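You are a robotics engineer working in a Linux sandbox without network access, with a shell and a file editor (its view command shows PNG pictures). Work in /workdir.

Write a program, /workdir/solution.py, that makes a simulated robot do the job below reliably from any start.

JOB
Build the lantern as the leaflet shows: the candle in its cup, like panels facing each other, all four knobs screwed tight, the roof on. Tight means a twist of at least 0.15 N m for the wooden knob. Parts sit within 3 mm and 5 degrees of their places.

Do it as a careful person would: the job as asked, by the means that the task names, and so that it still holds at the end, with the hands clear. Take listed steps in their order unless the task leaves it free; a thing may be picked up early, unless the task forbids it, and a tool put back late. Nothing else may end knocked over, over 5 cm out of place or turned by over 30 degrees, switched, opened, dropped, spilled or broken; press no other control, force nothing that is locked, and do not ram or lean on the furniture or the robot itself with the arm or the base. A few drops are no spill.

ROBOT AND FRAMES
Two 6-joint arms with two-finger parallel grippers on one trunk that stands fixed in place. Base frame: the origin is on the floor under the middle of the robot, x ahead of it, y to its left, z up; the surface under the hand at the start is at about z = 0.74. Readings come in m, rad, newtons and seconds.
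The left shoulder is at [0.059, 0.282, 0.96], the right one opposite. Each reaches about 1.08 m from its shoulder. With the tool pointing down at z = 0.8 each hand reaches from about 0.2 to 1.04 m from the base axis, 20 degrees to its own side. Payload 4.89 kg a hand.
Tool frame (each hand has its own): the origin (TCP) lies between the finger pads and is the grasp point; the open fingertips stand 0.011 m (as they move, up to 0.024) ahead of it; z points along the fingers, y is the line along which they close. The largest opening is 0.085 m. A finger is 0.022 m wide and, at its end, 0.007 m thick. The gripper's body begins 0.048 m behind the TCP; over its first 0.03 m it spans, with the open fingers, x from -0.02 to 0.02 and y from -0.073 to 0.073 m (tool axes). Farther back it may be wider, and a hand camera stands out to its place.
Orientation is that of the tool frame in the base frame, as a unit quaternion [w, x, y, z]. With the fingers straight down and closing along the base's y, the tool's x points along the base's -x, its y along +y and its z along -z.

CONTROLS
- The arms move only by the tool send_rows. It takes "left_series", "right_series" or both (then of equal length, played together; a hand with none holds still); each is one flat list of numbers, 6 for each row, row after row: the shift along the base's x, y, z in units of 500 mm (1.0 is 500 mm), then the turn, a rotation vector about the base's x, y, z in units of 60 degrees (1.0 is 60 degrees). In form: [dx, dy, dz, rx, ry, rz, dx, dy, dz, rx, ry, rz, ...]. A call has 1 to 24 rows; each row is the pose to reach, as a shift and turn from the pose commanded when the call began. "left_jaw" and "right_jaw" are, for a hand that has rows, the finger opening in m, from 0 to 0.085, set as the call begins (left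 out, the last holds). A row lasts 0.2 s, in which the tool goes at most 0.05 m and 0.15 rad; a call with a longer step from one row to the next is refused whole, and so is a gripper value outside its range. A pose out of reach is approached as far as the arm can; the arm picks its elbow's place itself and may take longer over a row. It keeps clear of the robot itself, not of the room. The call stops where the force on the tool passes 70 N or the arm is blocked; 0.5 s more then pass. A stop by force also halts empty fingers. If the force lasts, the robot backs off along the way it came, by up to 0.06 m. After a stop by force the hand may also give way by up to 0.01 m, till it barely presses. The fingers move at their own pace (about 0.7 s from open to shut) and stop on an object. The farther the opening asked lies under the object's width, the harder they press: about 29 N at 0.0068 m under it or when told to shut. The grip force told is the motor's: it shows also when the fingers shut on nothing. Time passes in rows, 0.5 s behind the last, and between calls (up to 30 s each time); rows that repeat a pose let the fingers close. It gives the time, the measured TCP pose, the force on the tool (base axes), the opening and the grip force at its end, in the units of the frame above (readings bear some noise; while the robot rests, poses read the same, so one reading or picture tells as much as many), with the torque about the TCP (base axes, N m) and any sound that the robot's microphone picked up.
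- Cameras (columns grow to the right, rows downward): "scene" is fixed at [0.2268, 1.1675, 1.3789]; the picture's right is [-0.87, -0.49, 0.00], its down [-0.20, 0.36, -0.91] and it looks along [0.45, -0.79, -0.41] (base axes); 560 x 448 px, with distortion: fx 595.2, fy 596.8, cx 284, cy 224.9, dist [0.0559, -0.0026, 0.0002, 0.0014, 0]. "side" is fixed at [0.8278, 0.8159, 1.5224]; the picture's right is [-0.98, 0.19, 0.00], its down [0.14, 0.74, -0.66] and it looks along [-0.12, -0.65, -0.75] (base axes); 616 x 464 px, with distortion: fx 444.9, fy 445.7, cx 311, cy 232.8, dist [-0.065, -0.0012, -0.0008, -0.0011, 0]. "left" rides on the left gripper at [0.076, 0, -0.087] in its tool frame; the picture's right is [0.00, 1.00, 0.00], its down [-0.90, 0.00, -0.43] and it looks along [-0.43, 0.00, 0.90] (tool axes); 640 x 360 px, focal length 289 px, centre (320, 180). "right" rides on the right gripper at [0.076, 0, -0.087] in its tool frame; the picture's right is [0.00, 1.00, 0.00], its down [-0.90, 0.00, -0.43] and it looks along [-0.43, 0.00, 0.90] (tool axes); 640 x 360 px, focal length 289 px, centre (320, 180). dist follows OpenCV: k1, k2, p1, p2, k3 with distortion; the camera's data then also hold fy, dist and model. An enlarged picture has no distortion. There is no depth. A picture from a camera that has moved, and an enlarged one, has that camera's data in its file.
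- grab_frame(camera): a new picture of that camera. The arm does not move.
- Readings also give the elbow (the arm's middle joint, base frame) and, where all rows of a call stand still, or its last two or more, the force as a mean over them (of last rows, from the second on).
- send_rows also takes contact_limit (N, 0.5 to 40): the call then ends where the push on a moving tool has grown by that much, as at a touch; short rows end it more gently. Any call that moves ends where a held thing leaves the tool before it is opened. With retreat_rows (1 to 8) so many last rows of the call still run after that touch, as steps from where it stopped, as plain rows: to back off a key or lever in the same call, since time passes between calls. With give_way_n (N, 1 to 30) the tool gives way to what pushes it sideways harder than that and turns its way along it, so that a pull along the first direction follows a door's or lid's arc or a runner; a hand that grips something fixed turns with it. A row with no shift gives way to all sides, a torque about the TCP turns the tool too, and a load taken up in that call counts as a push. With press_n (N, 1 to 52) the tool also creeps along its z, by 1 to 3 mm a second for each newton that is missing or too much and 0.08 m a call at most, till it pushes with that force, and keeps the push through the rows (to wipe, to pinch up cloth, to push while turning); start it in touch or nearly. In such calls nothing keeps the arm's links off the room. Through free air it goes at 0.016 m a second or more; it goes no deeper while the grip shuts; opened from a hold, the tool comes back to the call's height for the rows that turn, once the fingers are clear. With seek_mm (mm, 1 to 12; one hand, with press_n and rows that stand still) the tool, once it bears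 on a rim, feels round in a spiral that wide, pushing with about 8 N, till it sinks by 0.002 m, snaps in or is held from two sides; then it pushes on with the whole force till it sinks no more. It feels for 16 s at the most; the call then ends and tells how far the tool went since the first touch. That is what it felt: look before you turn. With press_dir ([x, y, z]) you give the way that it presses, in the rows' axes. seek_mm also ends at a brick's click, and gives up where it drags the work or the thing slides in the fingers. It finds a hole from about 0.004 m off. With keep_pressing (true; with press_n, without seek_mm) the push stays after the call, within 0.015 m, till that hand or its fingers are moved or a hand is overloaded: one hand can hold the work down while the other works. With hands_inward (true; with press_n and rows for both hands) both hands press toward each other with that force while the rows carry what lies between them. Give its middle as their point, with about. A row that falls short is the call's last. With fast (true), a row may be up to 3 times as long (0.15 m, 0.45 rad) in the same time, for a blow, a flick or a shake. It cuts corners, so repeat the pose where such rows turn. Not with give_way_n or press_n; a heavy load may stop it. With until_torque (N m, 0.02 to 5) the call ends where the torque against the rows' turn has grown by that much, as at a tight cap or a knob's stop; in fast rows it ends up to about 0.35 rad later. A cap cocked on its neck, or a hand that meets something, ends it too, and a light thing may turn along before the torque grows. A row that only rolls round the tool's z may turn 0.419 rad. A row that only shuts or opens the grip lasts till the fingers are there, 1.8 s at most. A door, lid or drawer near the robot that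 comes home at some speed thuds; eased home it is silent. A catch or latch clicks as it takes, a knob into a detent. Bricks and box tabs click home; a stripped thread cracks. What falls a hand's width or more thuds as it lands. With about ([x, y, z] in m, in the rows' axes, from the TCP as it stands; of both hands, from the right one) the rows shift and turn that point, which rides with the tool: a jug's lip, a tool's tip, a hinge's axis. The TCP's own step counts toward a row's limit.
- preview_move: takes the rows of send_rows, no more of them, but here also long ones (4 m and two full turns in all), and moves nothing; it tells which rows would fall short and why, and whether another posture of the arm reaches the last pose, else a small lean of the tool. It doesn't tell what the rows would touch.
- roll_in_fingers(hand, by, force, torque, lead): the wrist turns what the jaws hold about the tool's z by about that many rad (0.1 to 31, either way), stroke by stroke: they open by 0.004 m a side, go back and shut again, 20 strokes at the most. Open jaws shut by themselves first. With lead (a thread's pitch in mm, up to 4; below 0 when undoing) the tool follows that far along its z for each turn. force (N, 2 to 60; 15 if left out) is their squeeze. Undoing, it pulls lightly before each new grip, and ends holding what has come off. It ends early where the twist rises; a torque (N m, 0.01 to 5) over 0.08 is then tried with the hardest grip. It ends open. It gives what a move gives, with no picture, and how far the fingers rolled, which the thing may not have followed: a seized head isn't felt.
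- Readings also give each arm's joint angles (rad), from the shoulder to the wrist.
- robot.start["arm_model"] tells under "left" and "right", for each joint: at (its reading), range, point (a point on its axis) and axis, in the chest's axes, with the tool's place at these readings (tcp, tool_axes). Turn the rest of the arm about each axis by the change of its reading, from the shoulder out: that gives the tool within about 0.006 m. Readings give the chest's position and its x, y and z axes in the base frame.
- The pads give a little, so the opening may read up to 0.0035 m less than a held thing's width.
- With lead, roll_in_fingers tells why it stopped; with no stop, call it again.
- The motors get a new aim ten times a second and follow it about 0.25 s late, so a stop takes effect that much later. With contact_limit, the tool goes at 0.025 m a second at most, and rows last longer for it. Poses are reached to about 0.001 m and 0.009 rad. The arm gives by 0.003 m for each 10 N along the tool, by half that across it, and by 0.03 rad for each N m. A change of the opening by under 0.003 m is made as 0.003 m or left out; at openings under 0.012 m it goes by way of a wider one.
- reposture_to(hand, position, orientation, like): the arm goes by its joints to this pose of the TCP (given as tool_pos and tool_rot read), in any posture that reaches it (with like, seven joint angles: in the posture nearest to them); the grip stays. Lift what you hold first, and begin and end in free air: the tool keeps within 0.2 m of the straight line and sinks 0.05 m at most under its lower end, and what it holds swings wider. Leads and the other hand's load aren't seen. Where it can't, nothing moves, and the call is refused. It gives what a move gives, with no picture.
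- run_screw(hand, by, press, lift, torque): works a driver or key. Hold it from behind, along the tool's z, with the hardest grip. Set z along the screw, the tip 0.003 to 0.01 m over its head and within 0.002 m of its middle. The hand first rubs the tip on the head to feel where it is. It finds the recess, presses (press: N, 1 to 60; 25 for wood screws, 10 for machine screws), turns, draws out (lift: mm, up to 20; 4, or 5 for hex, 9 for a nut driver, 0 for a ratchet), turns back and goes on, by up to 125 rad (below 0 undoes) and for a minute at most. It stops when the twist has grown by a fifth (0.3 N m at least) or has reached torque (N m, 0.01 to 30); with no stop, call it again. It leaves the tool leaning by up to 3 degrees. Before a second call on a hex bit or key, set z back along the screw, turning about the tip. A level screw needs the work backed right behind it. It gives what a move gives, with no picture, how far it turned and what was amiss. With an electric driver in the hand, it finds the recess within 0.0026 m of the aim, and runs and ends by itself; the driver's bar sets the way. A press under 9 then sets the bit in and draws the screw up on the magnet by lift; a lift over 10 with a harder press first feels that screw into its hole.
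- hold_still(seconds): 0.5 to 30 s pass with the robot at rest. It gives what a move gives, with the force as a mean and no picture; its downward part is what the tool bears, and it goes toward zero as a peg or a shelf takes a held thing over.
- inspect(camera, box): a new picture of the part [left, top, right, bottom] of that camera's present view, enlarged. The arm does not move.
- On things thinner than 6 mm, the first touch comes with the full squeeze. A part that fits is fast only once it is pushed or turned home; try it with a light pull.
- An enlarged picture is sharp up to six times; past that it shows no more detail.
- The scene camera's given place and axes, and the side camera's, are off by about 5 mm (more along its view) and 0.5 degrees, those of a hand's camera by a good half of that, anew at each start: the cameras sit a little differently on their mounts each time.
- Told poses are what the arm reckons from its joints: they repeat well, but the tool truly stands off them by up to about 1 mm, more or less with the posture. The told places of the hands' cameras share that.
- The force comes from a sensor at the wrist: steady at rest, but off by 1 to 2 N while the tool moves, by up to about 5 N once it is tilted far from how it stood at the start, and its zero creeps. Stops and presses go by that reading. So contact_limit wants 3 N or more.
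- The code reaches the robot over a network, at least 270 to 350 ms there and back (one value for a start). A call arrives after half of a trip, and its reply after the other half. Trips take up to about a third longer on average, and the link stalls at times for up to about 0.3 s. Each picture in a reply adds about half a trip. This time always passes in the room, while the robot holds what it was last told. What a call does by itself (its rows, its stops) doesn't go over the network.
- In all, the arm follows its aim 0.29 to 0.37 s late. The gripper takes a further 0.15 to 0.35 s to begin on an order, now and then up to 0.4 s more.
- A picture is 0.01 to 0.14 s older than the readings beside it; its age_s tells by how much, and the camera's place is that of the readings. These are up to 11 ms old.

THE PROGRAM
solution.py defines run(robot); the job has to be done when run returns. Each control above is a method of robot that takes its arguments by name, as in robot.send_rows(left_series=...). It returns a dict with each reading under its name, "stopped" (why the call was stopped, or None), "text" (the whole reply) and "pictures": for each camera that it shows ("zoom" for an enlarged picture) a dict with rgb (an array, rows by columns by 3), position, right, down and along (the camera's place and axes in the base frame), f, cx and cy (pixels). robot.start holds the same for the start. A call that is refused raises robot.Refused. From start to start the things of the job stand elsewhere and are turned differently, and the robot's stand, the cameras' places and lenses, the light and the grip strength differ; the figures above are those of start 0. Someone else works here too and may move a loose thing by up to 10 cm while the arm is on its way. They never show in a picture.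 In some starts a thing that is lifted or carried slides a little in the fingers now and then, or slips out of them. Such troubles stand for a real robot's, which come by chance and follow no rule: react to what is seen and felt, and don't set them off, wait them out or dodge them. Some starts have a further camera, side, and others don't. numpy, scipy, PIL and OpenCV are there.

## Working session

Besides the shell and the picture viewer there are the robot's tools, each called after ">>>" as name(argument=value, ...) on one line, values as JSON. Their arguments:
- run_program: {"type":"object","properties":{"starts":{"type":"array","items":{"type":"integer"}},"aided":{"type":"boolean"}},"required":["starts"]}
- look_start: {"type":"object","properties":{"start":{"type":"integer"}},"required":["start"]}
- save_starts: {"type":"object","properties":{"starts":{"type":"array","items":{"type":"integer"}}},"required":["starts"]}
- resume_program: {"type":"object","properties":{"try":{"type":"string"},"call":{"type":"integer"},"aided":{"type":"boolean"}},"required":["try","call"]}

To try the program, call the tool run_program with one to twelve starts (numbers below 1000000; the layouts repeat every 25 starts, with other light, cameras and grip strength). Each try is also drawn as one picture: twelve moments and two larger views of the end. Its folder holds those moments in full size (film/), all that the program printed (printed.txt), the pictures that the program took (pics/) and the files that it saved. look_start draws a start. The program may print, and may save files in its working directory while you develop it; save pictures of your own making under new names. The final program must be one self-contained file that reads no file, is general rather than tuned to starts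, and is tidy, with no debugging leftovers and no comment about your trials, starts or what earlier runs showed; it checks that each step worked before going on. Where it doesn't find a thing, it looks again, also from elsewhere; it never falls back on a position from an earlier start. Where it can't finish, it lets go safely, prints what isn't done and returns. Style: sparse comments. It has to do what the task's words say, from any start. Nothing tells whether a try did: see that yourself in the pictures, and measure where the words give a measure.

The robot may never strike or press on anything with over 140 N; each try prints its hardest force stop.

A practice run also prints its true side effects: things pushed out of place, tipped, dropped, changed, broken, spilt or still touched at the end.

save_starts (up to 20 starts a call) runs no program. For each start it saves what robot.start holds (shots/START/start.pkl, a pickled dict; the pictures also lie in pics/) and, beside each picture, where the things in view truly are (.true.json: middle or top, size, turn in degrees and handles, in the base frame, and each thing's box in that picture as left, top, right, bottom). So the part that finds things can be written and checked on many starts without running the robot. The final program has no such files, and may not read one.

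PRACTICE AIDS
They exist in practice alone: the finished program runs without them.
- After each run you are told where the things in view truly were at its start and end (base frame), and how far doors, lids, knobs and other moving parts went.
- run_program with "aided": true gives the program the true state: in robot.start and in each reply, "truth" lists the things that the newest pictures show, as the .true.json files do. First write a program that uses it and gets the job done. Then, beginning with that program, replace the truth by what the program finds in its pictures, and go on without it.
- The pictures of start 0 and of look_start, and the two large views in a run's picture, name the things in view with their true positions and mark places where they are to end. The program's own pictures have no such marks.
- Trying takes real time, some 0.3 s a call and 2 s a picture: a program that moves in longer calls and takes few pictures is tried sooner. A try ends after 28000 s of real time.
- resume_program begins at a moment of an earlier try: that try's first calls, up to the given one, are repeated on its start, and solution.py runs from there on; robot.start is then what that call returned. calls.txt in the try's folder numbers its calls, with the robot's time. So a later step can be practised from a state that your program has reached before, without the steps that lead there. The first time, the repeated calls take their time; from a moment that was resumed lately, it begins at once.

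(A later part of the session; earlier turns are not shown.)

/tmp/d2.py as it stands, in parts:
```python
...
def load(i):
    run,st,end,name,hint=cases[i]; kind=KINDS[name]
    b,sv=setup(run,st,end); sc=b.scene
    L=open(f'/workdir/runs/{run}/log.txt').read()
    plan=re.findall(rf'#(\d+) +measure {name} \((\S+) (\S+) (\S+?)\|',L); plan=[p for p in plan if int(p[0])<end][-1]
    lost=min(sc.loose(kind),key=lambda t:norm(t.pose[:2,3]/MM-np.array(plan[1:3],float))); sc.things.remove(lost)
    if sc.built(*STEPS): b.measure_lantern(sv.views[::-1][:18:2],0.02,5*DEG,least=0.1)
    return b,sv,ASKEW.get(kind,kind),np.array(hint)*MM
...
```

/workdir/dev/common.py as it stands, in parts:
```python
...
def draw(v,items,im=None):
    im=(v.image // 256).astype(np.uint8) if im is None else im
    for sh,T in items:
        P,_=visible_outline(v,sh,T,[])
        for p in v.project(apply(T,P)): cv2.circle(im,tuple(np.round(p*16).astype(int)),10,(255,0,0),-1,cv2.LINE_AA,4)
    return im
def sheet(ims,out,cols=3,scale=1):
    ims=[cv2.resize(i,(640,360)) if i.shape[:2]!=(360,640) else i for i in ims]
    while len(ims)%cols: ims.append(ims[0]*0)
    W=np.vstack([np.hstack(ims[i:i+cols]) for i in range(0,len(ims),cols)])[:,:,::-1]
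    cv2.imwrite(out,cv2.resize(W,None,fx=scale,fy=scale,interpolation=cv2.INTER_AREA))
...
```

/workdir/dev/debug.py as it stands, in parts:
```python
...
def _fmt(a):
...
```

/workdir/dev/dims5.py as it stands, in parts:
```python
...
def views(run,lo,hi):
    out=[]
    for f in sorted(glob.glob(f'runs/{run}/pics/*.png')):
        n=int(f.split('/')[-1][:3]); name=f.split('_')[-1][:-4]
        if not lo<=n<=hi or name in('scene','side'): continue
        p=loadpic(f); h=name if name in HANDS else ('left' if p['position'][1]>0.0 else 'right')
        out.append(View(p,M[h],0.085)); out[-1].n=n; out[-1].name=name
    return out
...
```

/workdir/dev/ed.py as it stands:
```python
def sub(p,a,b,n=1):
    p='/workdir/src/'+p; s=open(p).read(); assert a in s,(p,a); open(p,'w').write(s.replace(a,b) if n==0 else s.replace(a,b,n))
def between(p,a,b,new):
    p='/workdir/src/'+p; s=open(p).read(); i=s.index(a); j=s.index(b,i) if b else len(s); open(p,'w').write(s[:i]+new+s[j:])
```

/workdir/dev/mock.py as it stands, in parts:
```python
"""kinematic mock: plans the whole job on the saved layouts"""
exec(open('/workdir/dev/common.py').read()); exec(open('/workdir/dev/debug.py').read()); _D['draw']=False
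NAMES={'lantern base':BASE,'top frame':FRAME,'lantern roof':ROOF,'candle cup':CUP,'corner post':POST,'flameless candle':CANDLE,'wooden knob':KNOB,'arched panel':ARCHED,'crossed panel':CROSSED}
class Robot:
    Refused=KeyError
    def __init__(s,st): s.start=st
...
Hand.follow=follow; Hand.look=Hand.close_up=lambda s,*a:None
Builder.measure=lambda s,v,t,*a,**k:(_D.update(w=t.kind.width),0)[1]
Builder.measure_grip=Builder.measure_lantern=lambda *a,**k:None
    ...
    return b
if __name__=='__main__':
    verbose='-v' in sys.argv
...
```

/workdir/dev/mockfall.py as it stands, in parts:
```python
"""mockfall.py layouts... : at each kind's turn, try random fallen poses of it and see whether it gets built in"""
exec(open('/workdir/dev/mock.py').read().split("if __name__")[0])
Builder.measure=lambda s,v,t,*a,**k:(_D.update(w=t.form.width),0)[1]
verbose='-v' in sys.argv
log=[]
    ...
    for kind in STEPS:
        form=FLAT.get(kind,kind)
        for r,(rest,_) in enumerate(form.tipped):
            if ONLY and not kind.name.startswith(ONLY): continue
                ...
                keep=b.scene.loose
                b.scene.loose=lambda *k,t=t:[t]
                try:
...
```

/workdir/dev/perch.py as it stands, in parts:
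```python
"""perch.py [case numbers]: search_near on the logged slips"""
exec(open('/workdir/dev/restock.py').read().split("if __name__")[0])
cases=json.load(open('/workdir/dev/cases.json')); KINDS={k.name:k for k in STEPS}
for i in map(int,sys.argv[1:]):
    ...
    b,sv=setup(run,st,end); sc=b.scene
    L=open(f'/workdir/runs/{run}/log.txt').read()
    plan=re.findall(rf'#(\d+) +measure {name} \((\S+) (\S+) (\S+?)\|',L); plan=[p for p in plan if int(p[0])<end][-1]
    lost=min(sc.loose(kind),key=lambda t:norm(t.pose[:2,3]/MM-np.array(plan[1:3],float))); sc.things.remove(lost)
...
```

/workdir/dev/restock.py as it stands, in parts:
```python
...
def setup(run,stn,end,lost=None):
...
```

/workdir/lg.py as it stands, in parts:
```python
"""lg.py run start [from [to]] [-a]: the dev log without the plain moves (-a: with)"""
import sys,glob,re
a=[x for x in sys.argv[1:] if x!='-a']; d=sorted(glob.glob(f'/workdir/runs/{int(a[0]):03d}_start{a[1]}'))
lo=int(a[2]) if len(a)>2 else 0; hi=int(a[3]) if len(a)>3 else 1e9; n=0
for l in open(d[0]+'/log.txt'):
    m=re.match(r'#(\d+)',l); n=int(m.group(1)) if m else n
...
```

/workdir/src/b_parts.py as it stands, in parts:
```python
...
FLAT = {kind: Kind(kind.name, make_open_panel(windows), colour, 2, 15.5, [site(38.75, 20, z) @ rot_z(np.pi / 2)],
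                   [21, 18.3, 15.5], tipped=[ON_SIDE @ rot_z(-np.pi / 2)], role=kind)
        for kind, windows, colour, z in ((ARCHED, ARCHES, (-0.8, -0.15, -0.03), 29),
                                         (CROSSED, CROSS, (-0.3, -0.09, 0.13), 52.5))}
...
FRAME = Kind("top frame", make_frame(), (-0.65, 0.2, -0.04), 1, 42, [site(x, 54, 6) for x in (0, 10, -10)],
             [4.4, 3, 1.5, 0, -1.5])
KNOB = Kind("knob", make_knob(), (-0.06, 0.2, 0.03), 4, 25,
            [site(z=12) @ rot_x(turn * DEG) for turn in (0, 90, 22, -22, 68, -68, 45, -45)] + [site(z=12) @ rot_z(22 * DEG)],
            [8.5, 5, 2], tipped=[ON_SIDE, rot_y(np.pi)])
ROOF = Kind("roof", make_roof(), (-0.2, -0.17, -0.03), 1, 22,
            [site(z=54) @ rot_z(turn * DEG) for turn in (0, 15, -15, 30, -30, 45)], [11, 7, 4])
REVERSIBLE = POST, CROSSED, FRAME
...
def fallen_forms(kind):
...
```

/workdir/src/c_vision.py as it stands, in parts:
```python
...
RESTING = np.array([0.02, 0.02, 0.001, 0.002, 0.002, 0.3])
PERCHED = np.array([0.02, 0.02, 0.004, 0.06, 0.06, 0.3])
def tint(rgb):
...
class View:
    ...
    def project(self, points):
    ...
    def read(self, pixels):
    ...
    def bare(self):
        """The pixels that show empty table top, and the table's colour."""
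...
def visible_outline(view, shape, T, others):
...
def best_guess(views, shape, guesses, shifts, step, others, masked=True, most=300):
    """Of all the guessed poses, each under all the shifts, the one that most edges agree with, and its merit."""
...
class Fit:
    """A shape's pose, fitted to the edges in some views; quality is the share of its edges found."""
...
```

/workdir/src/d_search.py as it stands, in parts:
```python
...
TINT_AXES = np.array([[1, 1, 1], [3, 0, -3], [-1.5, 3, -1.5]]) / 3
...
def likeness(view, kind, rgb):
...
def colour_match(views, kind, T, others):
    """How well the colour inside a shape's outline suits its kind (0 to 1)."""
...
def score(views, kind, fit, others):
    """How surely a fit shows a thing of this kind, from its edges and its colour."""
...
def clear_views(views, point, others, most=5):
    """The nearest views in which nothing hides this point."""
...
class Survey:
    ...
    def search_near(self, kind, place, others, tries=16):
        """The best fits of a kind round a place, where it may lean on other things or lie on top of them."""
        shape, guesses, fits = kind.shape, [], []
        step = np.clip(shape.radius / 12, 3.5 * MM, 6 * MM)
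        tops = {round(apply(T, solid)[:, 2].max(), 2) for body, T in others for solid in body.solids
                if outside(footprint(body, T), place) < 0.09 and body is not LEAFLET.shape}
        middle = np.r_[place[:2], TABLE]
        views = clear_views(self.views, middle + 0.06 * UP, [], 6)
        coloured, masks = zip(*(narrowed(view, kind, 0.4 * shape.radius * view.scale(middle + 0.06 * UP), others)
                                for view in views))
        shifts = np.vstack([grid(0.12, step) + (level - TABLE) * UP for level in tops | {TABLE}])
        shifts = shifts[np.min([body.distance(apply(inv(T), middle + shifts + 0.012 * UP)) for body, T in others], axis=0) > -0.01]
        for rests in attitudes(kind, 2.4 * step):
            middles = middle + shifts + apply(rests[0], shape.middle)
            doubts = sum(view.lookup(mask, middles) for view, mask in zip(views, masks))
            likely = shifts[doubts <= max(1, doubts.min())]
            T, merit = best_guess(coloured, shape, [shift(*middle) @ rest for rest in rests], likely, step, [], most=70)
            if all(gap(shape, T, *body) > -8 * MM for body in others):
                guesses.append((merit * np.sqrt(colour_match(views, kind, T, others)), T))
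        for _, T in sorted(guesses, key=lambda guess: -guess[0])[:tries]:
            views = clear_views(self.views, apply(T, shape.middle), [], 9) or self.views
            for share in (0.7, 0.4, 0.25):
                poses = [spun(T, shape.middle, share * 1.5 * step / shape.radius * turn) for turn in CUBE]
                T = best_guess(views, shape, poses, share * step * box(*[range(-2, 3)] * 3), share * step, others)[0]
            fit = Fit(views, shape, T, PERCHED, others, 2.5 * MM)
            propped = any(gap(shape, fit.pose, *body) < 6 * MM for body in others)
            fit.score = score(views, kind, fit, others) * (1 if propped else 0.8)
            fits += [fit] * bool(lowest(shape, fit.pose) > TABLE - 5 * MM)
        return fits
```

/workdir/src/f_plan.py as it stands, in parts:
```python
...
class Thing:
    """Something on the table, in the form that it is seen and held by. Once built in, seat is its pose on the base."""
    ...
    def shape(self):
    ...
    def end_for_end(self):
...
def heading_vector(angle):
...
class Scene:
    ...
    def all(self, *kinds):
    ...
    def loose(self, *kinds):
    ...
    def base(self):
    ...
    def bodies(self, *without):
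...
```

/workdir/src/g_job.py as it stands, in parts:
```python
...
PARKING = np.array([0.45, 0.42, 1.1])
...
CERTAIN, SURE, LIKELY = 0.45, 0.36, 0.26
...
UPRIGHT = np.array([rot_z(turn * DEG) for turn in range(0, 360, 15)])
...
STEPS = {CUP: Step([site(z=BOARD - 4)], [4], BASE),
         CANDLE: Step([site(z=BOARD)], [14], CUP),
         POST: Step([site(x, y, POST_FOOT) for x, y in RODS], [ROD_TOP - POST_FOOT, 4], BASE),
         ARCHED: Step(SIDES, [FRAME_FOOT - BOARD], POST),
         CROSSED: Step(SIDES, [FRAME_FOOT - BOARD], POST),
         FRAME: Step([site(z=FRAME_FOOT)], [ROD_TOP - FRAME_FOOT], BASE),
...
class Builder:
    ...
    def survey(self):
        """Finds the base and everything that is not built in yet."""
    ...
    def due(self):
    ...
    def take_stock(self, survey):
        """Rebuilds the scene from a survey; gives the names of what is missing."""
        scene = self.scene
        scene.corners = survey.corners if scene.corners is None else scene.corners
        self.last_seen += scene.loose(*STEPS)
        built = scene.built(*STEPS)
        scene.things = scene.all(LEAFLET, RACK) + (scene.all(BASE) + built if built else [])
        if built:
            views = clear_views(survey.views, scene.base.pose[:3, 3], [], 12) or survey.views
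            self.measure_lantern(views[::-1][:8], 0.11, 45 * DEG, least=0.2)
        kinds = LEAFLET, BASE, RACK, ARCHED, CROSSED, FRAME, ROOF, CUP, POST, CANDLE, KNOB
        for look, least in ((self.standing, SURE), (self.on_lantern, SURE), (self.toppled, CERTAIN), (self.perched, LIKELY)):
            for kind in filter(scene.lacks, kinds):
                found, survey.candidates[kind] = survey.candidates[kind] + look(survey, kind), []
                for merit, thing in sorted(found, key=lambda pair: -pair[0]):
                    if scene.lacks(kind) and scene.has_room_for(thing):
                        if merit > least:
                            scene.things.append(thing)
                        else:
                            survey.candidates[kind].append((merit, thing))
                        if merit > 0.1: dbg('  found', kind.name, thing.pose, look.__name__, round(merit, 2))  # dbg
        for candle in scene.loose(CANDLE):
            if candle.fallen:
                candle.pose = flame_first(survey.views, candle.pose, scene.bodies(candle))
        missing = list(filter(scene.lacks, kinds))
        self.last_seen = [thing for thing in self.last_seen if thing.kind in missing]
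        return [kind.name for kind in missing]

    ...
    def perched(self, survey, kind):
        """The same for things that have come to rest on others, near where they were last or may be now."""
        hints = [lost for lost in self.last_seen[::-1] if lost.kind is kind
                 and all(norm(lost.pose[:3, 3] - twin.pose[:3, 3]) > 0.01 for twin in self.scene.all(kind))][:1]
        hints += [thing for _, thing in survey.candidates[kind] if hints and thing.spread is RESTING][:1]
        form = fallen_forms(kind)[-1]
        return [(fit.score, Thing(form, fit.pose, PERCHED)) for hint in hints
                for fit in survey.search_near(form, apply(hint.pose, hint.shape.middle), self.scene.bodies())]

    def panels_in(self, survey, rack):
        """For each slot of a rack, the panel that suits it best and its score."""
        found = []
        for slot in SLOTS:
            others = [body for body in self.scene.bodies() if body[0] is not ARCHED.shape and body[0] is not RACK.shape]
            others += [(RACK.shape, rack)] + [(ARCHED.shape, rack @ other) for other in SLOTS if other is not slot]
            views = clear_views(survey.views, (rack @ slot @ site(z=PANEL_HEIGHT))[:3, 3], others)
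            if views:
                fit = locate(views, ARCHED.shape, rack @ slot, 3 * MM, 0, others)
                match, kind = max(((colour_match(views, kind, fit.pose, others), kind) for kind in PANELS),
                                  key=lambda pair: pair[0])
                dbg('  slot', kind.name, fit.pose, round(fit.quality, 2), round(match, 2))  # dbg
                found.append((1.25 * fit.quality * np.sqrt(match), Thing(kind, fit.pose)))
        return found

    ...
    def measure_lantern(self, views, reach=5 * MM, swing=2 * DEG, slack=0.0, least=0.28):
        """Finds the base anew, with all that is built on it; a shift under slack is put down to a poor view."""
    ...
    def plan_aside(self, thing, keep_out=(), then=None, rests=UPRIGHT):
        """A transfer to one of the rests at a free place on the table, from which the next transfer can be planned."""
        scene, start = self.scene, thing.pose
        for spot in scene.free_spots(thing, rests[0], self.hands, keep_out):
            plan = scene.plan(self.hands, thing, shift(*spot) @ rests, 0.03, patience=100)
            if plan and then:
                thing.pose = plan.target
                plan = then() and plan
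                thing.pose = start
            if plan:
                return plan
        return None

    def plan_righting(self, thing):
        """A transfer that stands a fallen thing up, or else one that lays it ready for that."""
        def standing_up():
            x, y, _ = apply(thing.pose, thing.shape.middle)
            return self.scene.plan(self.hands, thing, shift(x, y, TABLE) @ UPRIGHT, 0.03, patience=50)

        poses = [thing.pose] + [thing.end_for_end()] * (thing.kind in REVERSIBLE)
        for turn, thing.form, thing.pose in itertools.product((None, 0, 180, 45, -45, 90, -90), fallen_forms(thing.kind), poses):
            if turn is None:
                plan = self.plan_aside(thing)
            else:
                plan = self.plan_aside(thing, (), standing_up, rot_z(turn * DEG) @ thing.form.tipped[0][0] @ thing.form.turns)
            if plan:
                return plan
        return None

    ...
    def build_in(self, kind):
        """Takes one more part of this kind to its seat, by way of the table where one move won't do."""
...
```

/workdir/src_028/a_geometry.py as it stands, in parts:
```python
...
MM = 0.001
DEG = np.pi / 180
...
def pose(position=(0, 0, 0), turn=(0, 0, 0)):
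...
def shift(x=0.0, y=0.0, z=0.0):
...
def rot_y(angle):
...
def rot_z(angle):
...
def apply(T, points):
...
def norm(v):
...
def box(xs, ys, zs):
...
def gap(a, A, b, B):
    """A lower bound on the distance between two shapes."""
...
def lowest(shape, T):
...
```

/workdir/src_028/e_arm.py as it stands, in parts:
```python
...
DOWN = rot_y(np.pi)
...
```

```bash
cd /workdir && python3 - <<'E'
exec(open('dev/ed.py').read())
between('g_job.py','''        poses = [thing.pose] + [thing.end_for_end()] * (thing.kind in REVERSIBLE)''','''            if plan:
                return plan
        return None

    def make_room''','''        forms = fallen_forms(thing.kind)
        ways = [(form, None, UPRIGHT) for form in forms]
        ways += [(form, standing_up, rot_z(turn * DEG) @ lying @ form.turns)
                 for turn in (0, 180, 45, -45, 90, -90) for form in forms for lying, _ in form.tipped[:1]]
        poses = [thing.pose] + [thing.end_for_end()] * (thing.kind in REVERSIBLE)
        for (thing.form, then, rests), thing.pose in itertools.product(ways, poses):
            plan = self.plan_aside(thing, then=then, rests=rests)
''')
sub('b_parts.py','''(0, 15, -15, 30, -30, 45)], [11, 7, 4])''','''(0, 15, -15, 30, -30, 45)], [11, 7, 4],
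            tipped=[rot_y(-119.4 * DEG)])''')
s=open('dev/mockfall.py').read()
s=s.replace('''        form=FLAT.get(kind,kind)
        for r,(rest,_) in enumerate(form.tipped):''','''        for r,(form,rest) in enumerate((f,x) for f in fallen_forms(kind) for x,_ in f.tipped):''')
s=s.replace("b.scene.loose=lambda *k,t=t:[t]","b.scene.loose=lambda *k,t=t:[t] if len(k)==1 else keep(*k)")
open('dev/mockfall.py','w').write(s)
E
cat > dev/replan.py <<'E'
"""replan.py case... : offline take_stock on a logged slip, then the kinematic mock of building that part in"""
exec(open('/workdir/dev/restock.py').read().split("if __name__")[0])
cases=json.load(open('/workdir/dev/cases.json')); KINDS={k.name:k for k in STEPS}
real={k:getattr(Builder,k) for k in ('measure','measure_lantern')}
exec(open('/workdir/dev/mock.py').read().split("if __name__")[0].split("_D['draw']=False",1)[1].replace('class Robot:','class Robot2:').replace('t.kind.width','t.form.width'))
fake={k:getattr(Builder,k) for k in real}
for i in map(int,sys.argv[1:]):
    run,st,end,name,hint=cases[i]; kind=KINDS[name]
    for k in real: setattr(Builder,k,real[k])
    b,sv=setup(run,st,end); sc=b.scene
    L=open(f'/workdir/runs/{run}/log.txt').read()
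    plan=re.findall(rf'#(\d+) +measure {name} \((\S+) (\S+) (\S+?)\|',L); plan=[p for p in plan if int(p[0])<end][-1]
    lost=min(sc.loose(kind),key=lambda t:norm(t.pose[:2,3]/MM-np.array(plan[1:3],float))); lost.pose=shift(*np.array(hint)*MM)
    t0=time.process_time(); out=[]
    def dbg(*a):
        if a[0]=='plan' or (a[0]=='  found' and a[3]!='standing' and a[-1]>0.25): print('    ',*map(_fmt,a),flush=True)
    print(i,run,name); print('   missing',b.take_stock(sv),'%.0fs'%(time.process_time()-t0))
    for k in real: setattr(Builder,k,fake[k])
    res='ok'; t0=time.process_time()
    for h in b.hands: h.pose=shift(*PARKING*h.mirror)@DOWN
    try:
        while b.due() and list(STEPS).index(b.due())<=list(STEPS).index(kind): b.build_in(b.due())
    except (Trouble,AssertionError) as e: res='FAIL '+str(e)
    print('  ',res,'%.0fs'%(time.process_time()-t0),flush=True)
E
python3 -c "
import json
for i,c in enumerate(json.load(open('dev/cases.json'))): print(i,c)"
```

```text
0 ['027_start52', 298, 350, 'top frame', [691.5, 21.8, 941.0]]
1 ['027_start52', 503, 551, 'roof', [685.8, 74.7, 991.9]]
2 ['027_start53', 200, 246, 'arched panel', [761.6, 55.2, 1019.5]]
3 ['027_start54', 270, 318, 'crossed panel', [642.3, 160.4, 1019.6]]
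4 ['027_start58', 273, 324, 'top frame', [656.0, -27.7, 940.9]]
5 ['027_start58', 367, 414, 'knob', [775.6, -51.0, 944.7]]
6 ['027_start59', 136, 183, 'post', [713.2, 95.5, 1022.4]]
7 ['027_start60', 471, 520, 'roof', [698.9, -32.3, 979.4]]
8 ['027_start64', 364, 414, 'top frame', [741.5, -14.2, 942.3]]
9 ['027_start65', 286, 332, 'crossed panel', [783.3, 48.1, 1018.6]]
10 ['027_start65', 538, 586, 'roof', [722.1, -2.1, 1003.3]]
11 ['029_start68', 264, 310, 'crossed panel', [754.8, 116.8, 1020.8]]
12 ['030_start76', 224, 270, 'arched panel', [804.1, 54.1, 1023.6]]
13 ['030_start80', 409, 458, 'knob', [608.9, -17.0, 942.5]]
14 ['030_start81', 64, 111, 'cup', [672.9, -106.0, 937.4]]
15 ['030_start81', 230, 276, 'arched panel', [711.9, -2.0, 1019.3]]
16 ['030_start82', 311, 361, 'top frame', [692.9, -0.3, 941.5]]
17 ['030_start83', 295, 341, 'crossed panel', [779.4, 57.4, 1019.2]]
18 ['030_start84', 91, 142, 'post', [645.9, 82.2, 1021.1]]
19 ['030_start85', 384, 431, 'crossed panel', [801.8, 20.0, 1018.9]]
```

```bash
cd /workdir && (timeout 560 python3 dev/replan.py 12 17 > /tmp/r1.txt 2>&1 & timeout 560 python3 dev/replan.py 19 11 9 3 > /tmp/r2.txt 2>&1; wait); cat /tmp/r1.txt /tmp/r2.txt
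```

```text
12 030_start76 arched panel
       found arched panel (782.2 88.2 758.9|-63.9 t41.7) perched 0.37
   missing [] 252s
     plan arched panel left (697.2 108.2 835.3|105.5 t51.4) -> (734.3 43.5 881.3|153.4 t15.0) 2.71
   ok 1s
17 030_start83 crossed panel
       found crossed panel (904.4 -72.1 786.7|-146.9 t90.0) toppled 0.45
   missing [] 24s
     plan crossed panel left (888.1 114.8 853.6|89.6 t0.1) -> (653.3 -32.9 874.8|-125.9 t0.2) 0.12
     plan crossed panel left (832.6 4.2 795.5|133.2 t45.0) -> (771.2 336.2 844.8|-135.0 t45.0) 2.39
     plan crossed panel left (765.0 330.0 848.5|-135.0 t0.0) -> (740.9 -96.4 874.5|-125.9 t0.2) 0.25
   ok 2s
19 030_start85 crossed panel
       found crossed panel (741.4 65.6 742.5|-162.1 t90.0) toppled 0.27
       found crossed panel (670.3 85.9 743.4|104.9 t90.0) toppled 0.26
       found crossed panel (740.4 60.2 747.1|-163.8 t78.1) perched 0.66
   missing [] 108s
     plan crossed panel left (687.5 96.3 777.7|103.2 t40.7) -> (766.4 388.3 795.2|-165.0 t37.5) 1.83
     plan crossed panel left (735.0 420.0 848.5|-75.0 t0.0) -> (750.2 -34.0 876.2|88.1 t0.0) 0.08
   ok 1s
11 029_start68 crossed panel
       found crossed panel (713.9 247.5 745.2|-4.8 t90.0) toppled 0.37
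       found crossed panel (705.0 143.0 744.3|175.4 t90.0) toppled 0.33
       found crossed panel (713.9 247.5 745.2|-4.8 t90.0) perched 0.37
   missing ['knob'] 104s
     plan crossed panel left (671.1 200.9 767.6|-94.8 t45.0) -> (763.3 511.6 794.9|-165.0 t45.0) 2.37
     plan crossed panel left (795.0 480.0 848.5|105.0 t0.0) -> (685.9 28.2 876.0|-116.3 t0.1) 0.09
     plan crossed panel left (939.5 264.3 853.1|-90.5 t0.0) -> (782.8 -19.8 875.8|-116.3 t0.1) 0.32
   ok 3s
9 027_start65 crossed panel
       found crossed panel (871.1 36.0 751.0|-119.4 t78.7) perched 0.6
   missing [] 99s
     plan crossed panel left (851.5 97.2 780.9|-30.0 t9.4) -> (780.8 396.3 769.1|180.0 t7.5) 1.01
     plan crossed panel left (775.7 396.3 767.3|180.0 t45.0) -> (803.6 394.5 796.8|120.0 t45.0) 2.65
     plan crossed panel left (825.0 435.0 848.5|-150.0 t0.0) -> (769.2 45.1 875.8|98.2 t0.1) 0.07
   ok 6s
3 027_start54 crossed panel
   missing ['crossed panel'] 44s
     plan crossed panel left (888.3 315.0 853.5|90.2 t0.1) -> (638.6 156.9 875.0|-140.0 t0.2) 0.07
   FAIL no crossed panel is found 1s
```

```bash
cd /workdir && python3 - <<'E'
exec(open('dev/ed.py').read())
sub('d_search.py','''            propped = any(gap(shape, fit.pose, *body) < 6 * MM for body in others)
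            fit.score = score(views, kind, fit, others) * (1 if propped else 0.8)
''','''            vague = kind is KNOB and all(gap(shape, fit.pose, *body) > 6 * MM for body in others)
            fit.score = score(views, kind, fit, others) * (0.8 if vague else 1)
''')
E
(timeout 560 python3 dev/replan.py 11 > /tmp/r1.txt 2>&1 & timeout 560 python3 dev/replan.py 0 5 7 8 > /tmp/r2.txt 2>&1; wait); cat /tmp/r1.txt /tmp/r2.txt; ls runs/027_start54 | grep -v -E "^d0|state"; tail -5 runs/027_start54/printed.txt
```

```text
11 029_start68 crossed panel
       found crossed panel (713.9 247.5 745.2|-4.8 t90.0) toppled 0.37
       found crossed panel (705.0 143.0 744.3|175.4 t90.0) toppled 0.33
       found crossed panel (705.2 143.7 743.4|175.1 t75.0) perched 0.46
   missing ['knob'] 108s
     plan crossed panel left (670.8 194.5 779.2|-94.8 t37.5) -> (763.6 511.7 795.2|-165.0 t37.5) 1.73
     plan crossed panel left (795.0 480.0 848.5|105.0 t0.0) -> (685.9 28.2 876.0|-116.3 t0.1) 0.09
     plan crossed panel left (939.5 264.3 853.1|-90.5 t0.0) -> (782.8 -19.8 875.8|-116.3 t0.1) 0.32
   ok 2s
0 027_start52 top frame
   missing ['top frame'] 227s
   FAIL no top frame is found 0s
5 027_start58 knob
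       found knob (788.2 -65.3 886.1|9.1 t0.6) perched 0.47
   missing [] 30s
     plan knob right (788.2 -65.1 913.6|144.1 t0.6) -> (774.9 -51.1 913.3|-172.2 t0.1) 0.41
     plan knob right (915.7 -388.9 768.4|142.6 t0.0) -> (623.3 -71.8 913.1|-172.2 t0.1) 0.02
     plan knob right (1040.3 -293.4 771.3|-157.5 t22.5) -> (847.7 -330.0 769.6|180.0 t22.5) 1.66
     plan knob right (855.0 -330.0 767.5|180.0 t0.0) -> (688.7 14.4 913.2|-172.2 t0.1) 0.01
   ok 3s
7 027_start60 roof
       found roof (698.1 -45.5 882.0|177.5 t6.8) perched 0.51
   missing [] 119s
     plan roof left (698.3 -37.5 948.7|177.5 t6.8) -> (699.0 -31.9 946.0|177.5 t0.1) 0.09
   ok 0s
8 027_start64 top frame
       found top frame (769.1 -197.6 742.7|0.5 t0.0) on_lantern 0.34
       found top frame (769.1 -197.6 742.7|0.5 t0.0) toppled 0.34
calls.txt
film
film.png
log.txt
pics
printed.txt
solution.py
Setback: no way is clear to move the crossed panel
Not found yet: crossed panel
Not found yet: crossed panel
Setback: no way is clear to move the crossed panel
Not done - crossed panel: not built in (2); top frame: not built in (1); knob: not built in (4); roof: not built in (1)
```

```bash
cd /workdir && cat > /tmp/show.py <<'E'
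exec(open('/workdir/dev/restock.py').read().split("if __name__")[0])
cases=json.load(open('/workdir/dev/cases.json')); ims=[]
for i in map(int,sys.argv[1:]):
    run,st,end,name,hint=cases[i]
    b,sv=setup(run,st,end)
    p=np.r_[hint[:2],800]*MM
    for v in clear_views(sv.views,p,[],3):
        c=v.project(p).astype(int); im=(v.image//256).astype(np.uint8)
        x=np.clip(c[0]-160,0,320); y=np.clip(c[1]-90,0,180)
        ims.append(cv2.resize(im[y:y+180,x:x+320],(640,360),interpolation=cv2.INTER_CUBIC))
sheet(ims,'/workdir/m1.png',3,0.8)
E
timeout 300 python3 /tmp/show.py 3 0 8
```

```text
(no output)
```

View /workdir/m1.png

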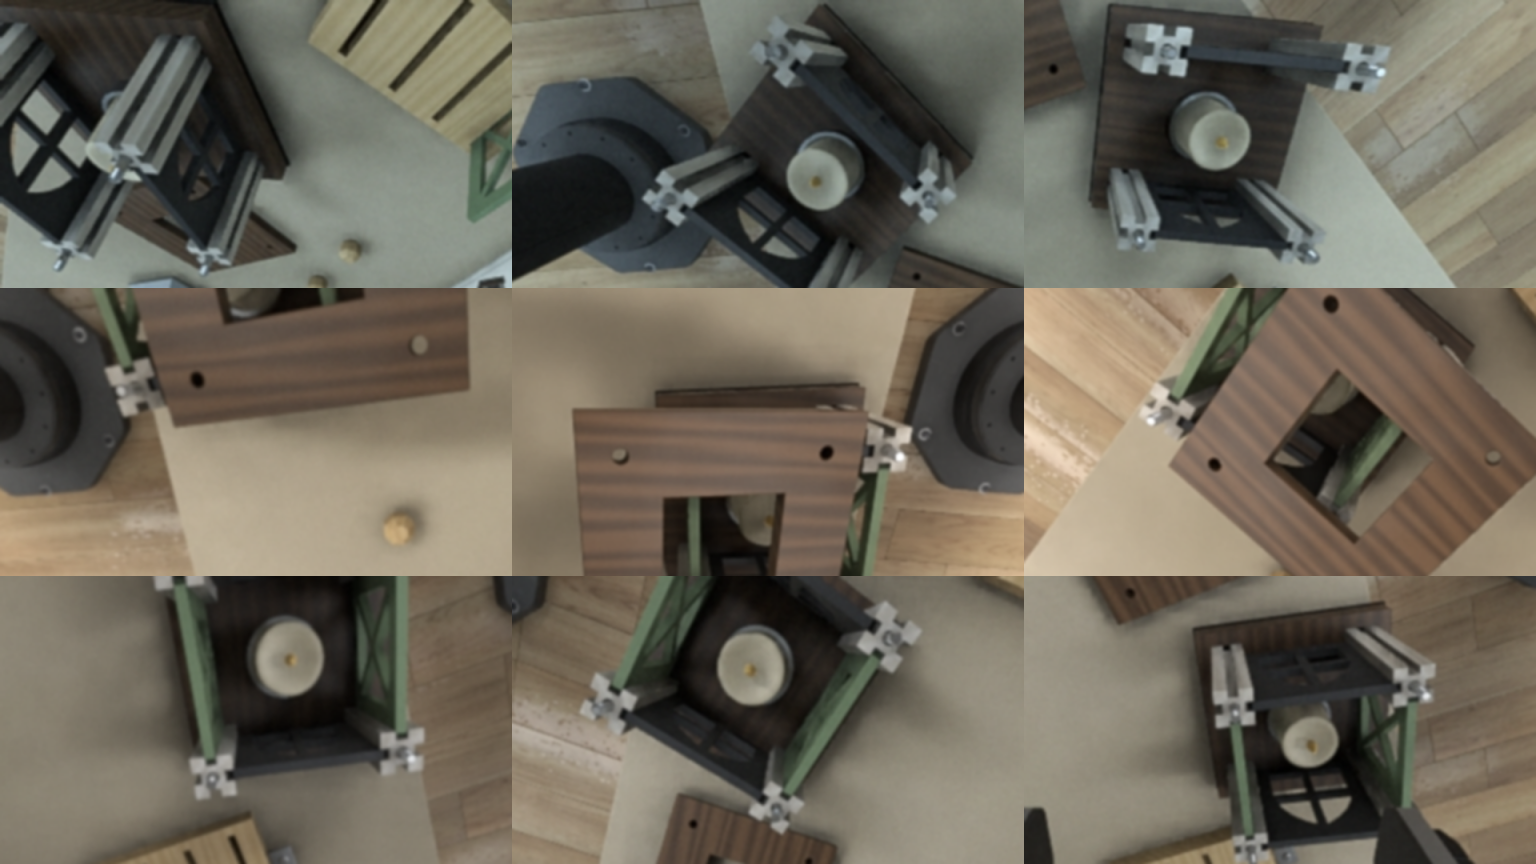

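```bash
cd /workdir && cat > /tmp/c0.py <<'E'
exec(open('/workdir/dev/restock.py').read().split("if __name__")[0])
cases=json.load(open('/workdir/dev/cases.json'))
run,st,end,name,hint=cases[0]
b,sv=setup(run,st,end); sc=b.scene
sc.things=[t for t in sc.things if t.kind is not FRAME]
b.measure_lantern(sv.views[::-1][:18:2],0.02,5*DEG,least=0.1)
print(_fmt(sc.base.pose))
others=sc.bodies(); ims=[]
best=None
for a in range(0,360,30):
    T=shift(.7292,.074,.8887)@pose(turn=12*DEG*np.r_[heading_vector(a*DEG),0])@rot_z(3.2*DEG)
    vs=clear_views(sv.views,apply(T,FRAME.shape.middle),[],9)
    T,m=best_guess(vs,FRAME.shape,[T],0.002*box(*[range(-4,5)]*3),0.002,others)
    f=Fit(vs,FRAME.shape,T,PERCHED,others,2.5*MM); s=score(vs,FRAME,f,others)
    print(a,round(m,2),_fmt(f.pose),round(f.quality,2),f.count,round(colour_match(vs,FRAME,f.pose,others),2),round(s,2),round(min(gap(FRAME.shape,f.pose,*o) for o in others)*1000,1), round(lowest(FRAME.shape,f.pose),3))
    if not best or s>best[0]: best=s,f.pose
sheet([draw(v,[(FRAME.shape,best[1])]) for v in vs],'/workdir/m1.png',3,0.8)
E
timeout 300 python3 /tmp/c0.py; python3 lg.py 27 52 298 395 | head -40
```

```text
(686.2 75.2 740.7|96.9 t0.1)
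0 0.31 (726.8 78.1 882.9|3.3 t11.7) 0.31 887 0.12 0.1 -18.3 0.866
30 0.26 (727.4 75.7 883.2|3.9 t11.0) 0.27 876 0.06 0.07 -17.8 0.865
60 0.25 (727.3 75.5 892.7|4.1 t12.2) 0.29 918 0.09 0.09 -7.2 0.871
90 0.22 (730.9 74.0 892.4|3.3 t12.2) 0.27 941 0.1 0.09 -1.7 0.877
120 0.21 (731.4 73.6 894.2|2.6 t12.7) 0.25 899 0.08 0.07 -4.1 0.872
150 0.24 (727.0 72.7 885.8|2.8 t10.7) 0.28 886 0.11 0.09 -16.8 0.868
180 0.29 (727.0 72.5 888.2|3.0 t10.8) 0.31 903 0.08 0.09 -14.7 0.873
210 0.3 (727.7 73.1 893.6|3.0 t11.8) 0.32 876 0.09 0.1 -7.1 0.872
240 0.35 (729.1 72.9 885.5|3.9 t10.8) 0.41 881 0.07 0.11 -8.2 0.868
270 0.6 (729.1 73.9 888.5|3.3 t12.1) 0.68 948 0.08 0.19 -0.5 0.872
300 0.45 (728.8 74.8 886.1|2.6 t11.8) 0.47 910 0.07 0.13 -5.0 0.867
330 0.35 (728.3 75.6 885.8|3.1 t10.9) 0.32 865 0.05 0.07 -11.0 0.866
#298   lantern (686.2 75.7 741.0|96.9 t0.1) <0.13 0.10 0.51|0.01 0.05 -0.08> q 0.56 n 1351
#298   check crossed panel <0.04 0.45 -0.80|0.13 0.02 -0.53> q 0.80 0.49 n 44
#298 ===== top frame cpu 59 rss 318
#302   lantern (686.2 75.7 741.2|97.0 t0.1) <0.03 -0.02 0.11|0.07 -0.04 0.06> q 0.53 n 1468
#302 plan top frame right (921.9 -236.1 764.6|153.3 t0.0) -> (692.8 21.9 896.9|-173.0 t0.1) 0.01
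#304   measure top frame (947.0 -187.3 741.5|63.3 t0.0) <0.82 0.51 0.76|0.08 0.04 0.04> q 0.80 n 281
#306   width 0.042
#310 INJECT top frame (738.7 74.3 918.5|93.2 t0.5)
#312 SETBACK the top frame slipped out of the fingers
#350   lantern (686.0 75.2 741.0|96.9 t0.0) <-0.27 -0.51 -0.11|-0.07 -0.06 -0.04> q 0.47 n 8855
#350   check top frame <-1.18 2.58 0.87|0.09 -0.11 0.10> q 0.23 0.21 n 1249
#388   lantern (685.5 75.8 741.0|96.9 t0.1) <-0.42 0.62 -0.06|-0.08 0.15 0.01> q 0.49 n 8776
#388   check top frame <-0.60 -1.22 0.12|0.04 -0.35 0.15> q 0.23 0.22 n 1296
#388 ===== top frame cpu 121 rss 318
#388 plan top frame left (723.3 127.1 913.7|-176.6 t4.6) -> (681.6 129.9 896.6|-173.1 t7.6) 0.13
#391   measure top frame (728.8 73.7 888.8|3.3 t12.2) <-0.41 -0.25 0.08|-0.50 -0.26 -0.05> q 0.76 n 263
#393   width 0.042
```

View /workdir/m1.png

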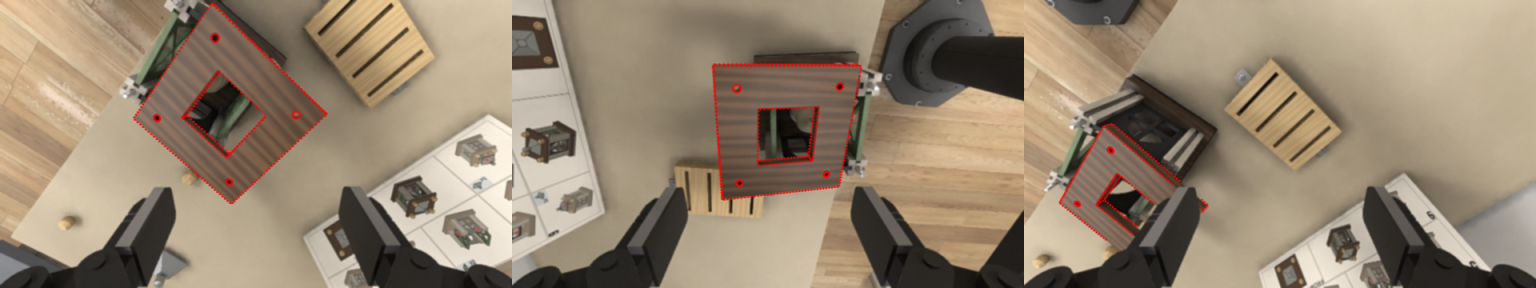

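```bash
cd /workdir && cat >> /tmp/c0.py <<'E'
T=best[1]; shape=FRAME.shape
for view in vs:
    points = visible_outline(view, shape, T, others)[0]
    pixels = view.project(apply(T, shape.middle + 0.8 * (points - shape.middle)))
    rgb=np.median(view.read(pixels), axis=0)
    print(rgb,np.exp(view.bare[1])-12,(tint(rgb) - view.bare[1]) @ TINT_AXES.T,likeness(view,FRAME,rgb))
print(FRAME.colour)
b,sv=setup(run,st,42); T=b.scene.all(FRAME)[0].pose
for view in clear_views(sv.views,T[:3,3],[],6):
    points = visible_outline(view, shape, T, [])[0]
    pixels = view.project(apply(T, shape.middle + 0.8 * (points - shape.middle)))
    rgb=np.median(view.read(pixels), axis=0)
    print(rgb,np.exp(view.bare[1])-12,(tint(rgb) - view.bare[1]) @ TINT_AXES.T,likeness(view,FRAME,rgb))
E
sed -i 's/range(0,360,30)/[270]/' /tmp/c0.py; timeout 300 python3 /tmp/c0.py
```

```text
(686.2 75.2 740.7|96.9 t0.1)
270 0.6 (729.1 73.9 888.5|3.3 t12.1) 0.68 948 0.08 0.19 -0.5 0.872
[114.21  92.72  77.69] [188.96 173.82 147.61] [-0.54  0.11 -0.05] 0.40414762809372745
[107.44  89.31  75.95] [153.35 139.6  116.61] [-0.37  0.05 -0.05] 0.0814261956322948
[129.92 111.09  97.11] [182.92 168.66 142.56] [-0.35  0.03 -0.05] 0.03614169239496917
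(-0.65, 0.2, -0.04)
[74.26 56.71 42.2 ] [139.55 129.38 109.31] [-0.7   0.24 -0.04] 0.8248379267973058
[79.38 60.53 45.57] [150.82 140.06 118.91] [-0.71  0.24 -0.04] 0.808195893933892
[92.87 71.55 54.88] [174.76 160.99 136.33] [-0.7   0.22 -0.04] 0.9520463986328619
[76.16 58.29 43.56] [137.04 126.78 106.16] [-0.65  0.23 -0.04] 0.915003296425525
[72.14 55.49 41.66] [145.64 134.71 113.28] [-0.75  0.22 -0.04] 0.9206226564749606
[77.3  60.05 45.24] [147.58 136.9  115.85] [-0.7   0.22 -0.03] 0.9244510642038141
```

```bash
cd /workdir && python3 - <<'E'
exec(open('dev/ed.py').read())
sub('d_search.py','fit.score = score(views, kind, fit, others) * (0.8 if vague else 1)','fit.score = max(score(views, kind, fit, others), fit.quality - 0.32) * (0.8 if vague else 1)')
between('g_job.py','''        hints += [thing for _, thing in survey.candidates''','''    def panels_in''','''        hints = [thing for merit, thing in survey.candidates[kind] if hints and thing.spread is RESTING and merit > LIKELY][:1] + hints
        form, found = fallen_forms(kind)[-1], []
        for hint in hints:
            if all(merit < CERTAIN for merit, _ in found):
                fits = survey.search_near(form, apply(hint.pose, hint.shape.middle), self.scene.bodies())
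                found += [(fit.score, Thing(form, fit.pose, PERCHED)) for fit in fits]
        return found

''')
E
cat dev/mkinj.py; (timeout 560 python3 dev/replan.py 0 3 13 > /tmp/r1.txt 2>&1 & timeout 560 python3 dev/replan.py 8 18 6 > /tmp/r2.txt 2>&1; wait); cat /tmp/r1.txt /tmp/r2.txt
```

```text
"""mkinj.py first last out : random mid-carry drops"""
import sys, numpy as np
a,b,out=int(sys.argv[1]),int(sys.argv[2]),sys.argv[3]
n=int(sys.argv[4]) if len(sys.argv)>4 else 3
parts=[('cup',1),('candle',1)]+[('post',k) for k in (1,2,3,4)]+[(p,k) for p in ('arched panel','crossed panel') for k in (1,2)]+[('top frame',1)]+[('knob',k) for k in (1,2,3,4)]+[('roof',1)]
with open(out,'w') as f:
    f.write('INJECT = {\n')
    for s in range(a,b+1):
        d=np.random.default_rng(s)
        ev=[(*parts[k],round(float(d.uniform(0.03,0.95)),2),int(d.choice([0,0,10,20])),int(d.integers(360))) for k in sorted(d.choice(len(parts),n,replace=False))]
        f.write(f' {s}: {ev},\n')
    f.write('}\n')
0 027_start52 top frame
       found top frame (729.1 73.9 888.6|-176.7 t12.1) perched 0.37
   missing [] 204s
     plan top frame left (723.1 127.3 912.9|-176.6 t4.7) -> (681.7 129.0 896.7|-173.1 t7.5) 0.13
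   ok 0s
3 027_start54 crossed panel
       found crossed panel (552.9 158.6 913.5|95.0 t45.6) perched 0.32
   missing [] 23s
     plan crossed panel left (527.5 223.9 925.1|-170.3 t45.9) -> (712.9 563.3 795.9|-150.0 t7.5) 1.55
     plan crossed panel left (750.0 540.0 848.5|120.0 t0.0) -> (638.6 156.9 875.0|-140.0 t0.2) 0.07
     plan crossed panel left (888.3 315.0 853.5|-89.8 t0.1) -> (708.1 74.0 874.7|-140.0 t0.2) 0.05
   ok 1s
13 030_start80 knob
   missing ['knob'] 13s
     plan knob right (799.9 -463.4 768.4|-158.5 t0.0) -> (675.7 48.3 912.0|-151.8 t0.1) 0.01
     plan knob right (806.7 -546.8 768.0|156.8 t0.0) -> (779.2 17.0 911.8|-151.8 t0.1) 0.01
     plan knob right (821.5 -190.7 767.9|172.3 t0.0) -> (644.4 -55.3 912.0|-151.8 t0.1) 0.02
   FAIL no knob is found 2s
8 027_start64 top frame
       found top frame (769.1 -197.6 742.7|0.5 t0.0) on_lantern 0.34
       found top frame (769.1 -197.6 742.7|0.5 t0.0) toppled 0.34
       found top frame (769.5 -197.3 756.8|-179.2 t12.0) perched 0.63
   missing ['knob'] 91s
     plan top frame left (715.5 -195.3 780.4|90.8 t4.5) -> (716.2 -55.0 896.9|168.0 t7.5) 0.12
   ok 1s
18 030_start84 post
   missing ['post'] 100s
     plan post left (812.8 359.2 844.9|149.5 t0.1) -> (655.7 9.9 868.2|143.6 t0.1) 0.02
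     plan post left (917.0 300.9 845.1|179.3 t0.1) -> (742.9 -54.2 868.3|143.6 t0.1) 0.01
     plan post left (957.6 316.1 845.2|-164.7 t7.5) -> (806.0 33.7 868.2|143.6 t7.6) 0.15
   FAIL no post is found 1s
6 027_start59 post
       found post (704.8 101.8 767.3|51.6 t0.4) perched 0.63
   missing [] 128s
     plan post left (705.2 101.3 871.3|141.6 t0.4) -> (713.4 96.0 866.9|143.7 t0.1) 0.05
     plan post left (956.7 317.6 844.7|-166.4 t7.5) -> (799.5 32.7 866.7|143.7 t7.4) 0.16
   ok 1s
```

```bash
cd /workdir && python3 - <<'E'
exec(open('dev/ed.py').read())
between('d_search.py','''            vague = kind''','''            fits += [fit]''','''            fit.score = score(views, kind, fit, others)
            if kind is FRAME:  # Its sheen hides its colour when it leans.
                fit.score = max(fit.score, fit.quality - 0.32)
            if kind is KNOB and all(gap(shape, fit.pose, *body) > 6 * MM for body in others):
                fit.score *= 0.8
''')
E
(timeout 560 python3 dev/mock.py 0 1 2 3 4 5 6 7 8 9 10 11 12 > /tmp/r1.txt 2>&1 & timeout 560 python3 dev/mock.py 13 14 15 16 17 18 19 20 21 22 23 24 > /tmp/r2.txt 2>&1; wait); cat /tmp/r1.txt /tmp/r2.txt | cut -c1-200
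```

```text
0 ok cpu 16 rows 1999 base (732.1 34.7 740.0|-71.0 t0.0) str 0.1 pulls 3 blk [] staged ['knob'] maxcost 1.09
1 ok cpu 19 rows 2167 base (739.7 -16.9 740.0|-122.0 t0.0) str 0.1 pulls 3 blk ['cup'] staged ['cup', 'knob'] maxcost 3.36
2 ok cpu 15 rows 2041 base (688.5 79.5 740.0|169.8 t0.0) str 0.1 pulls 3 blk [] staged [] maxcost 0.42
3 ok cpu 12 rows 1841 base (733.3 12.5 740.0|142.0 t0.0) str 0.0 pulls 1 blk [] staged [] maxcost 1.26
4 ok cpu 15 rows 2135 base (693.3 85.4 740.0|-77.6 t0.0) str 0.3 pulls 1 blk ['top frame'] staged ['top frame', 'knob'] maxcost 0.39
5 ok cpu 15 rows 2030 base (723.8 -5.8 740.0|-19.5 t0.0) str 0.0 pulls 2 blk ['cup'] staged ['cup'] maxcost 0.72
6 ok cpu 12 rows 1833 base (700.6 -46.9 740.0|-29.2 t0.0) str 0.0 pulls 2 blk [] staged [] maxcost 3.56
7 ok cpu 19 rows 2054 base (703.8 -50.4 740.0|-26.1 t0.0) str 0.0 pulls 3 blk ['cup'] staged ['cup', 'knob'] maxcost 2.93
8 ok cpu 12 rows 1894 base (705.2 -56.5 740.0|142.1 t0.0) str 0.0 pulls 1 blk [] staged ['knob'] maxcost 1.14
9 ok cpu 12 rows 2013 base (730.5 20.8 740.0|-126.8 t0.0) str 0.0 pulls 1 blk [] staged ['knob'] maxcost 2.4
10 ok cpu 10 rows 1949 base (697.0 -32.0 740.0|178.0 t0.0) str 0.0 pulls 0 blk [] staged ['knob'] maxcost 0.18
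11 ok cpu 15 rows 1998 base (724.5 14.6 740.0|-44.0 t0.0) str 0.0 pulls 3 blk [] staged ['knob', 'knob'] maxcost 1.01
12 ok cpu 17 rows 2169 base (723.1 -4.5 740.0|-92.2 t0.0) str 0.0 pulls 3 blk ['knob'] staged ['knob', 'cup'] maxcost 0.83
13 ok cpu 9 rows 1781 base (688.0 37.0 740.0|168.0 t0.0) str 0.0 pulls 0 blk [] staged [] maxcost 0.37
14 ok cpu 15 rows 2060 base (735.2 2.5 740.0|73.9 t0.0) str 0.0 pulls 2 blk [] staged ['cup'] maxcost 1.92
15 ok cpu 17 rows 1967 base (714.9 48.5 740.0|-171.7 t0.0) str 0.1 pulls 3 blk ['cup'] staged ['cup'] maxcost 0.09
16 ok cpu 20 rows 2045 base (736.4 20.0 740.0|-135.7 t0.0) str 0.0 pulls 3 blk ['candle', 'knob'] staged ['knob'] maxcost 0.39
17 ok cpu 14 rows 1933 base (727.5 11.4 740.0|108.7 t0.0) str 0.0 pulls 2 blk [] staged ['knob'] maxcost 0.37
18 ok cpu 20 rows 2192 base (740.0 1.0 740.0|151.1 t0.0) str 0.0 pulls 3 blk ['knob', 'knob'] staged ['knob', 'knob'] maxcost 0.38
19 ok cpu 11 rows 1963 base (716.2 40.3 740.0|-98.5 t0.0) str 0.0 pulls 1 blk [] staged ['knob'] maxcost 1.63
20 ok cpu 12 rows 1946 base (697.4 50.2 740.0|179.0 t0.0) str 0.0 pulls 1 blk [] staged [] maxcost 0.73
21 ok cpu 14 rows 1986 base (727.9 9.4 740.0|65.0 t0.0) str 0.0 pulls 2 blk [] staged ['knob'] maxcost 0.2
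22 ok cpu 14 rows 2079 base (726.4 0.6 740.0|172.7 t0.0) str 0.0 pulls 2 blk [] staged ['cup'] maxcost 1.52
23 ok cpu 14 rows 2054 base (728.8 16.5 740.0|170.9 t0.0) str 0.0 pulls 2 blk ['cup'] staged ['cup'] maxcost 1.07
24 ok cpu 17 rows 2084 base (693.8 -73.6 740.0|-131.8 t0.0) str 0.0 pulls 3 blk ['candle'] staged ['knob'] maxcost 3.12
```

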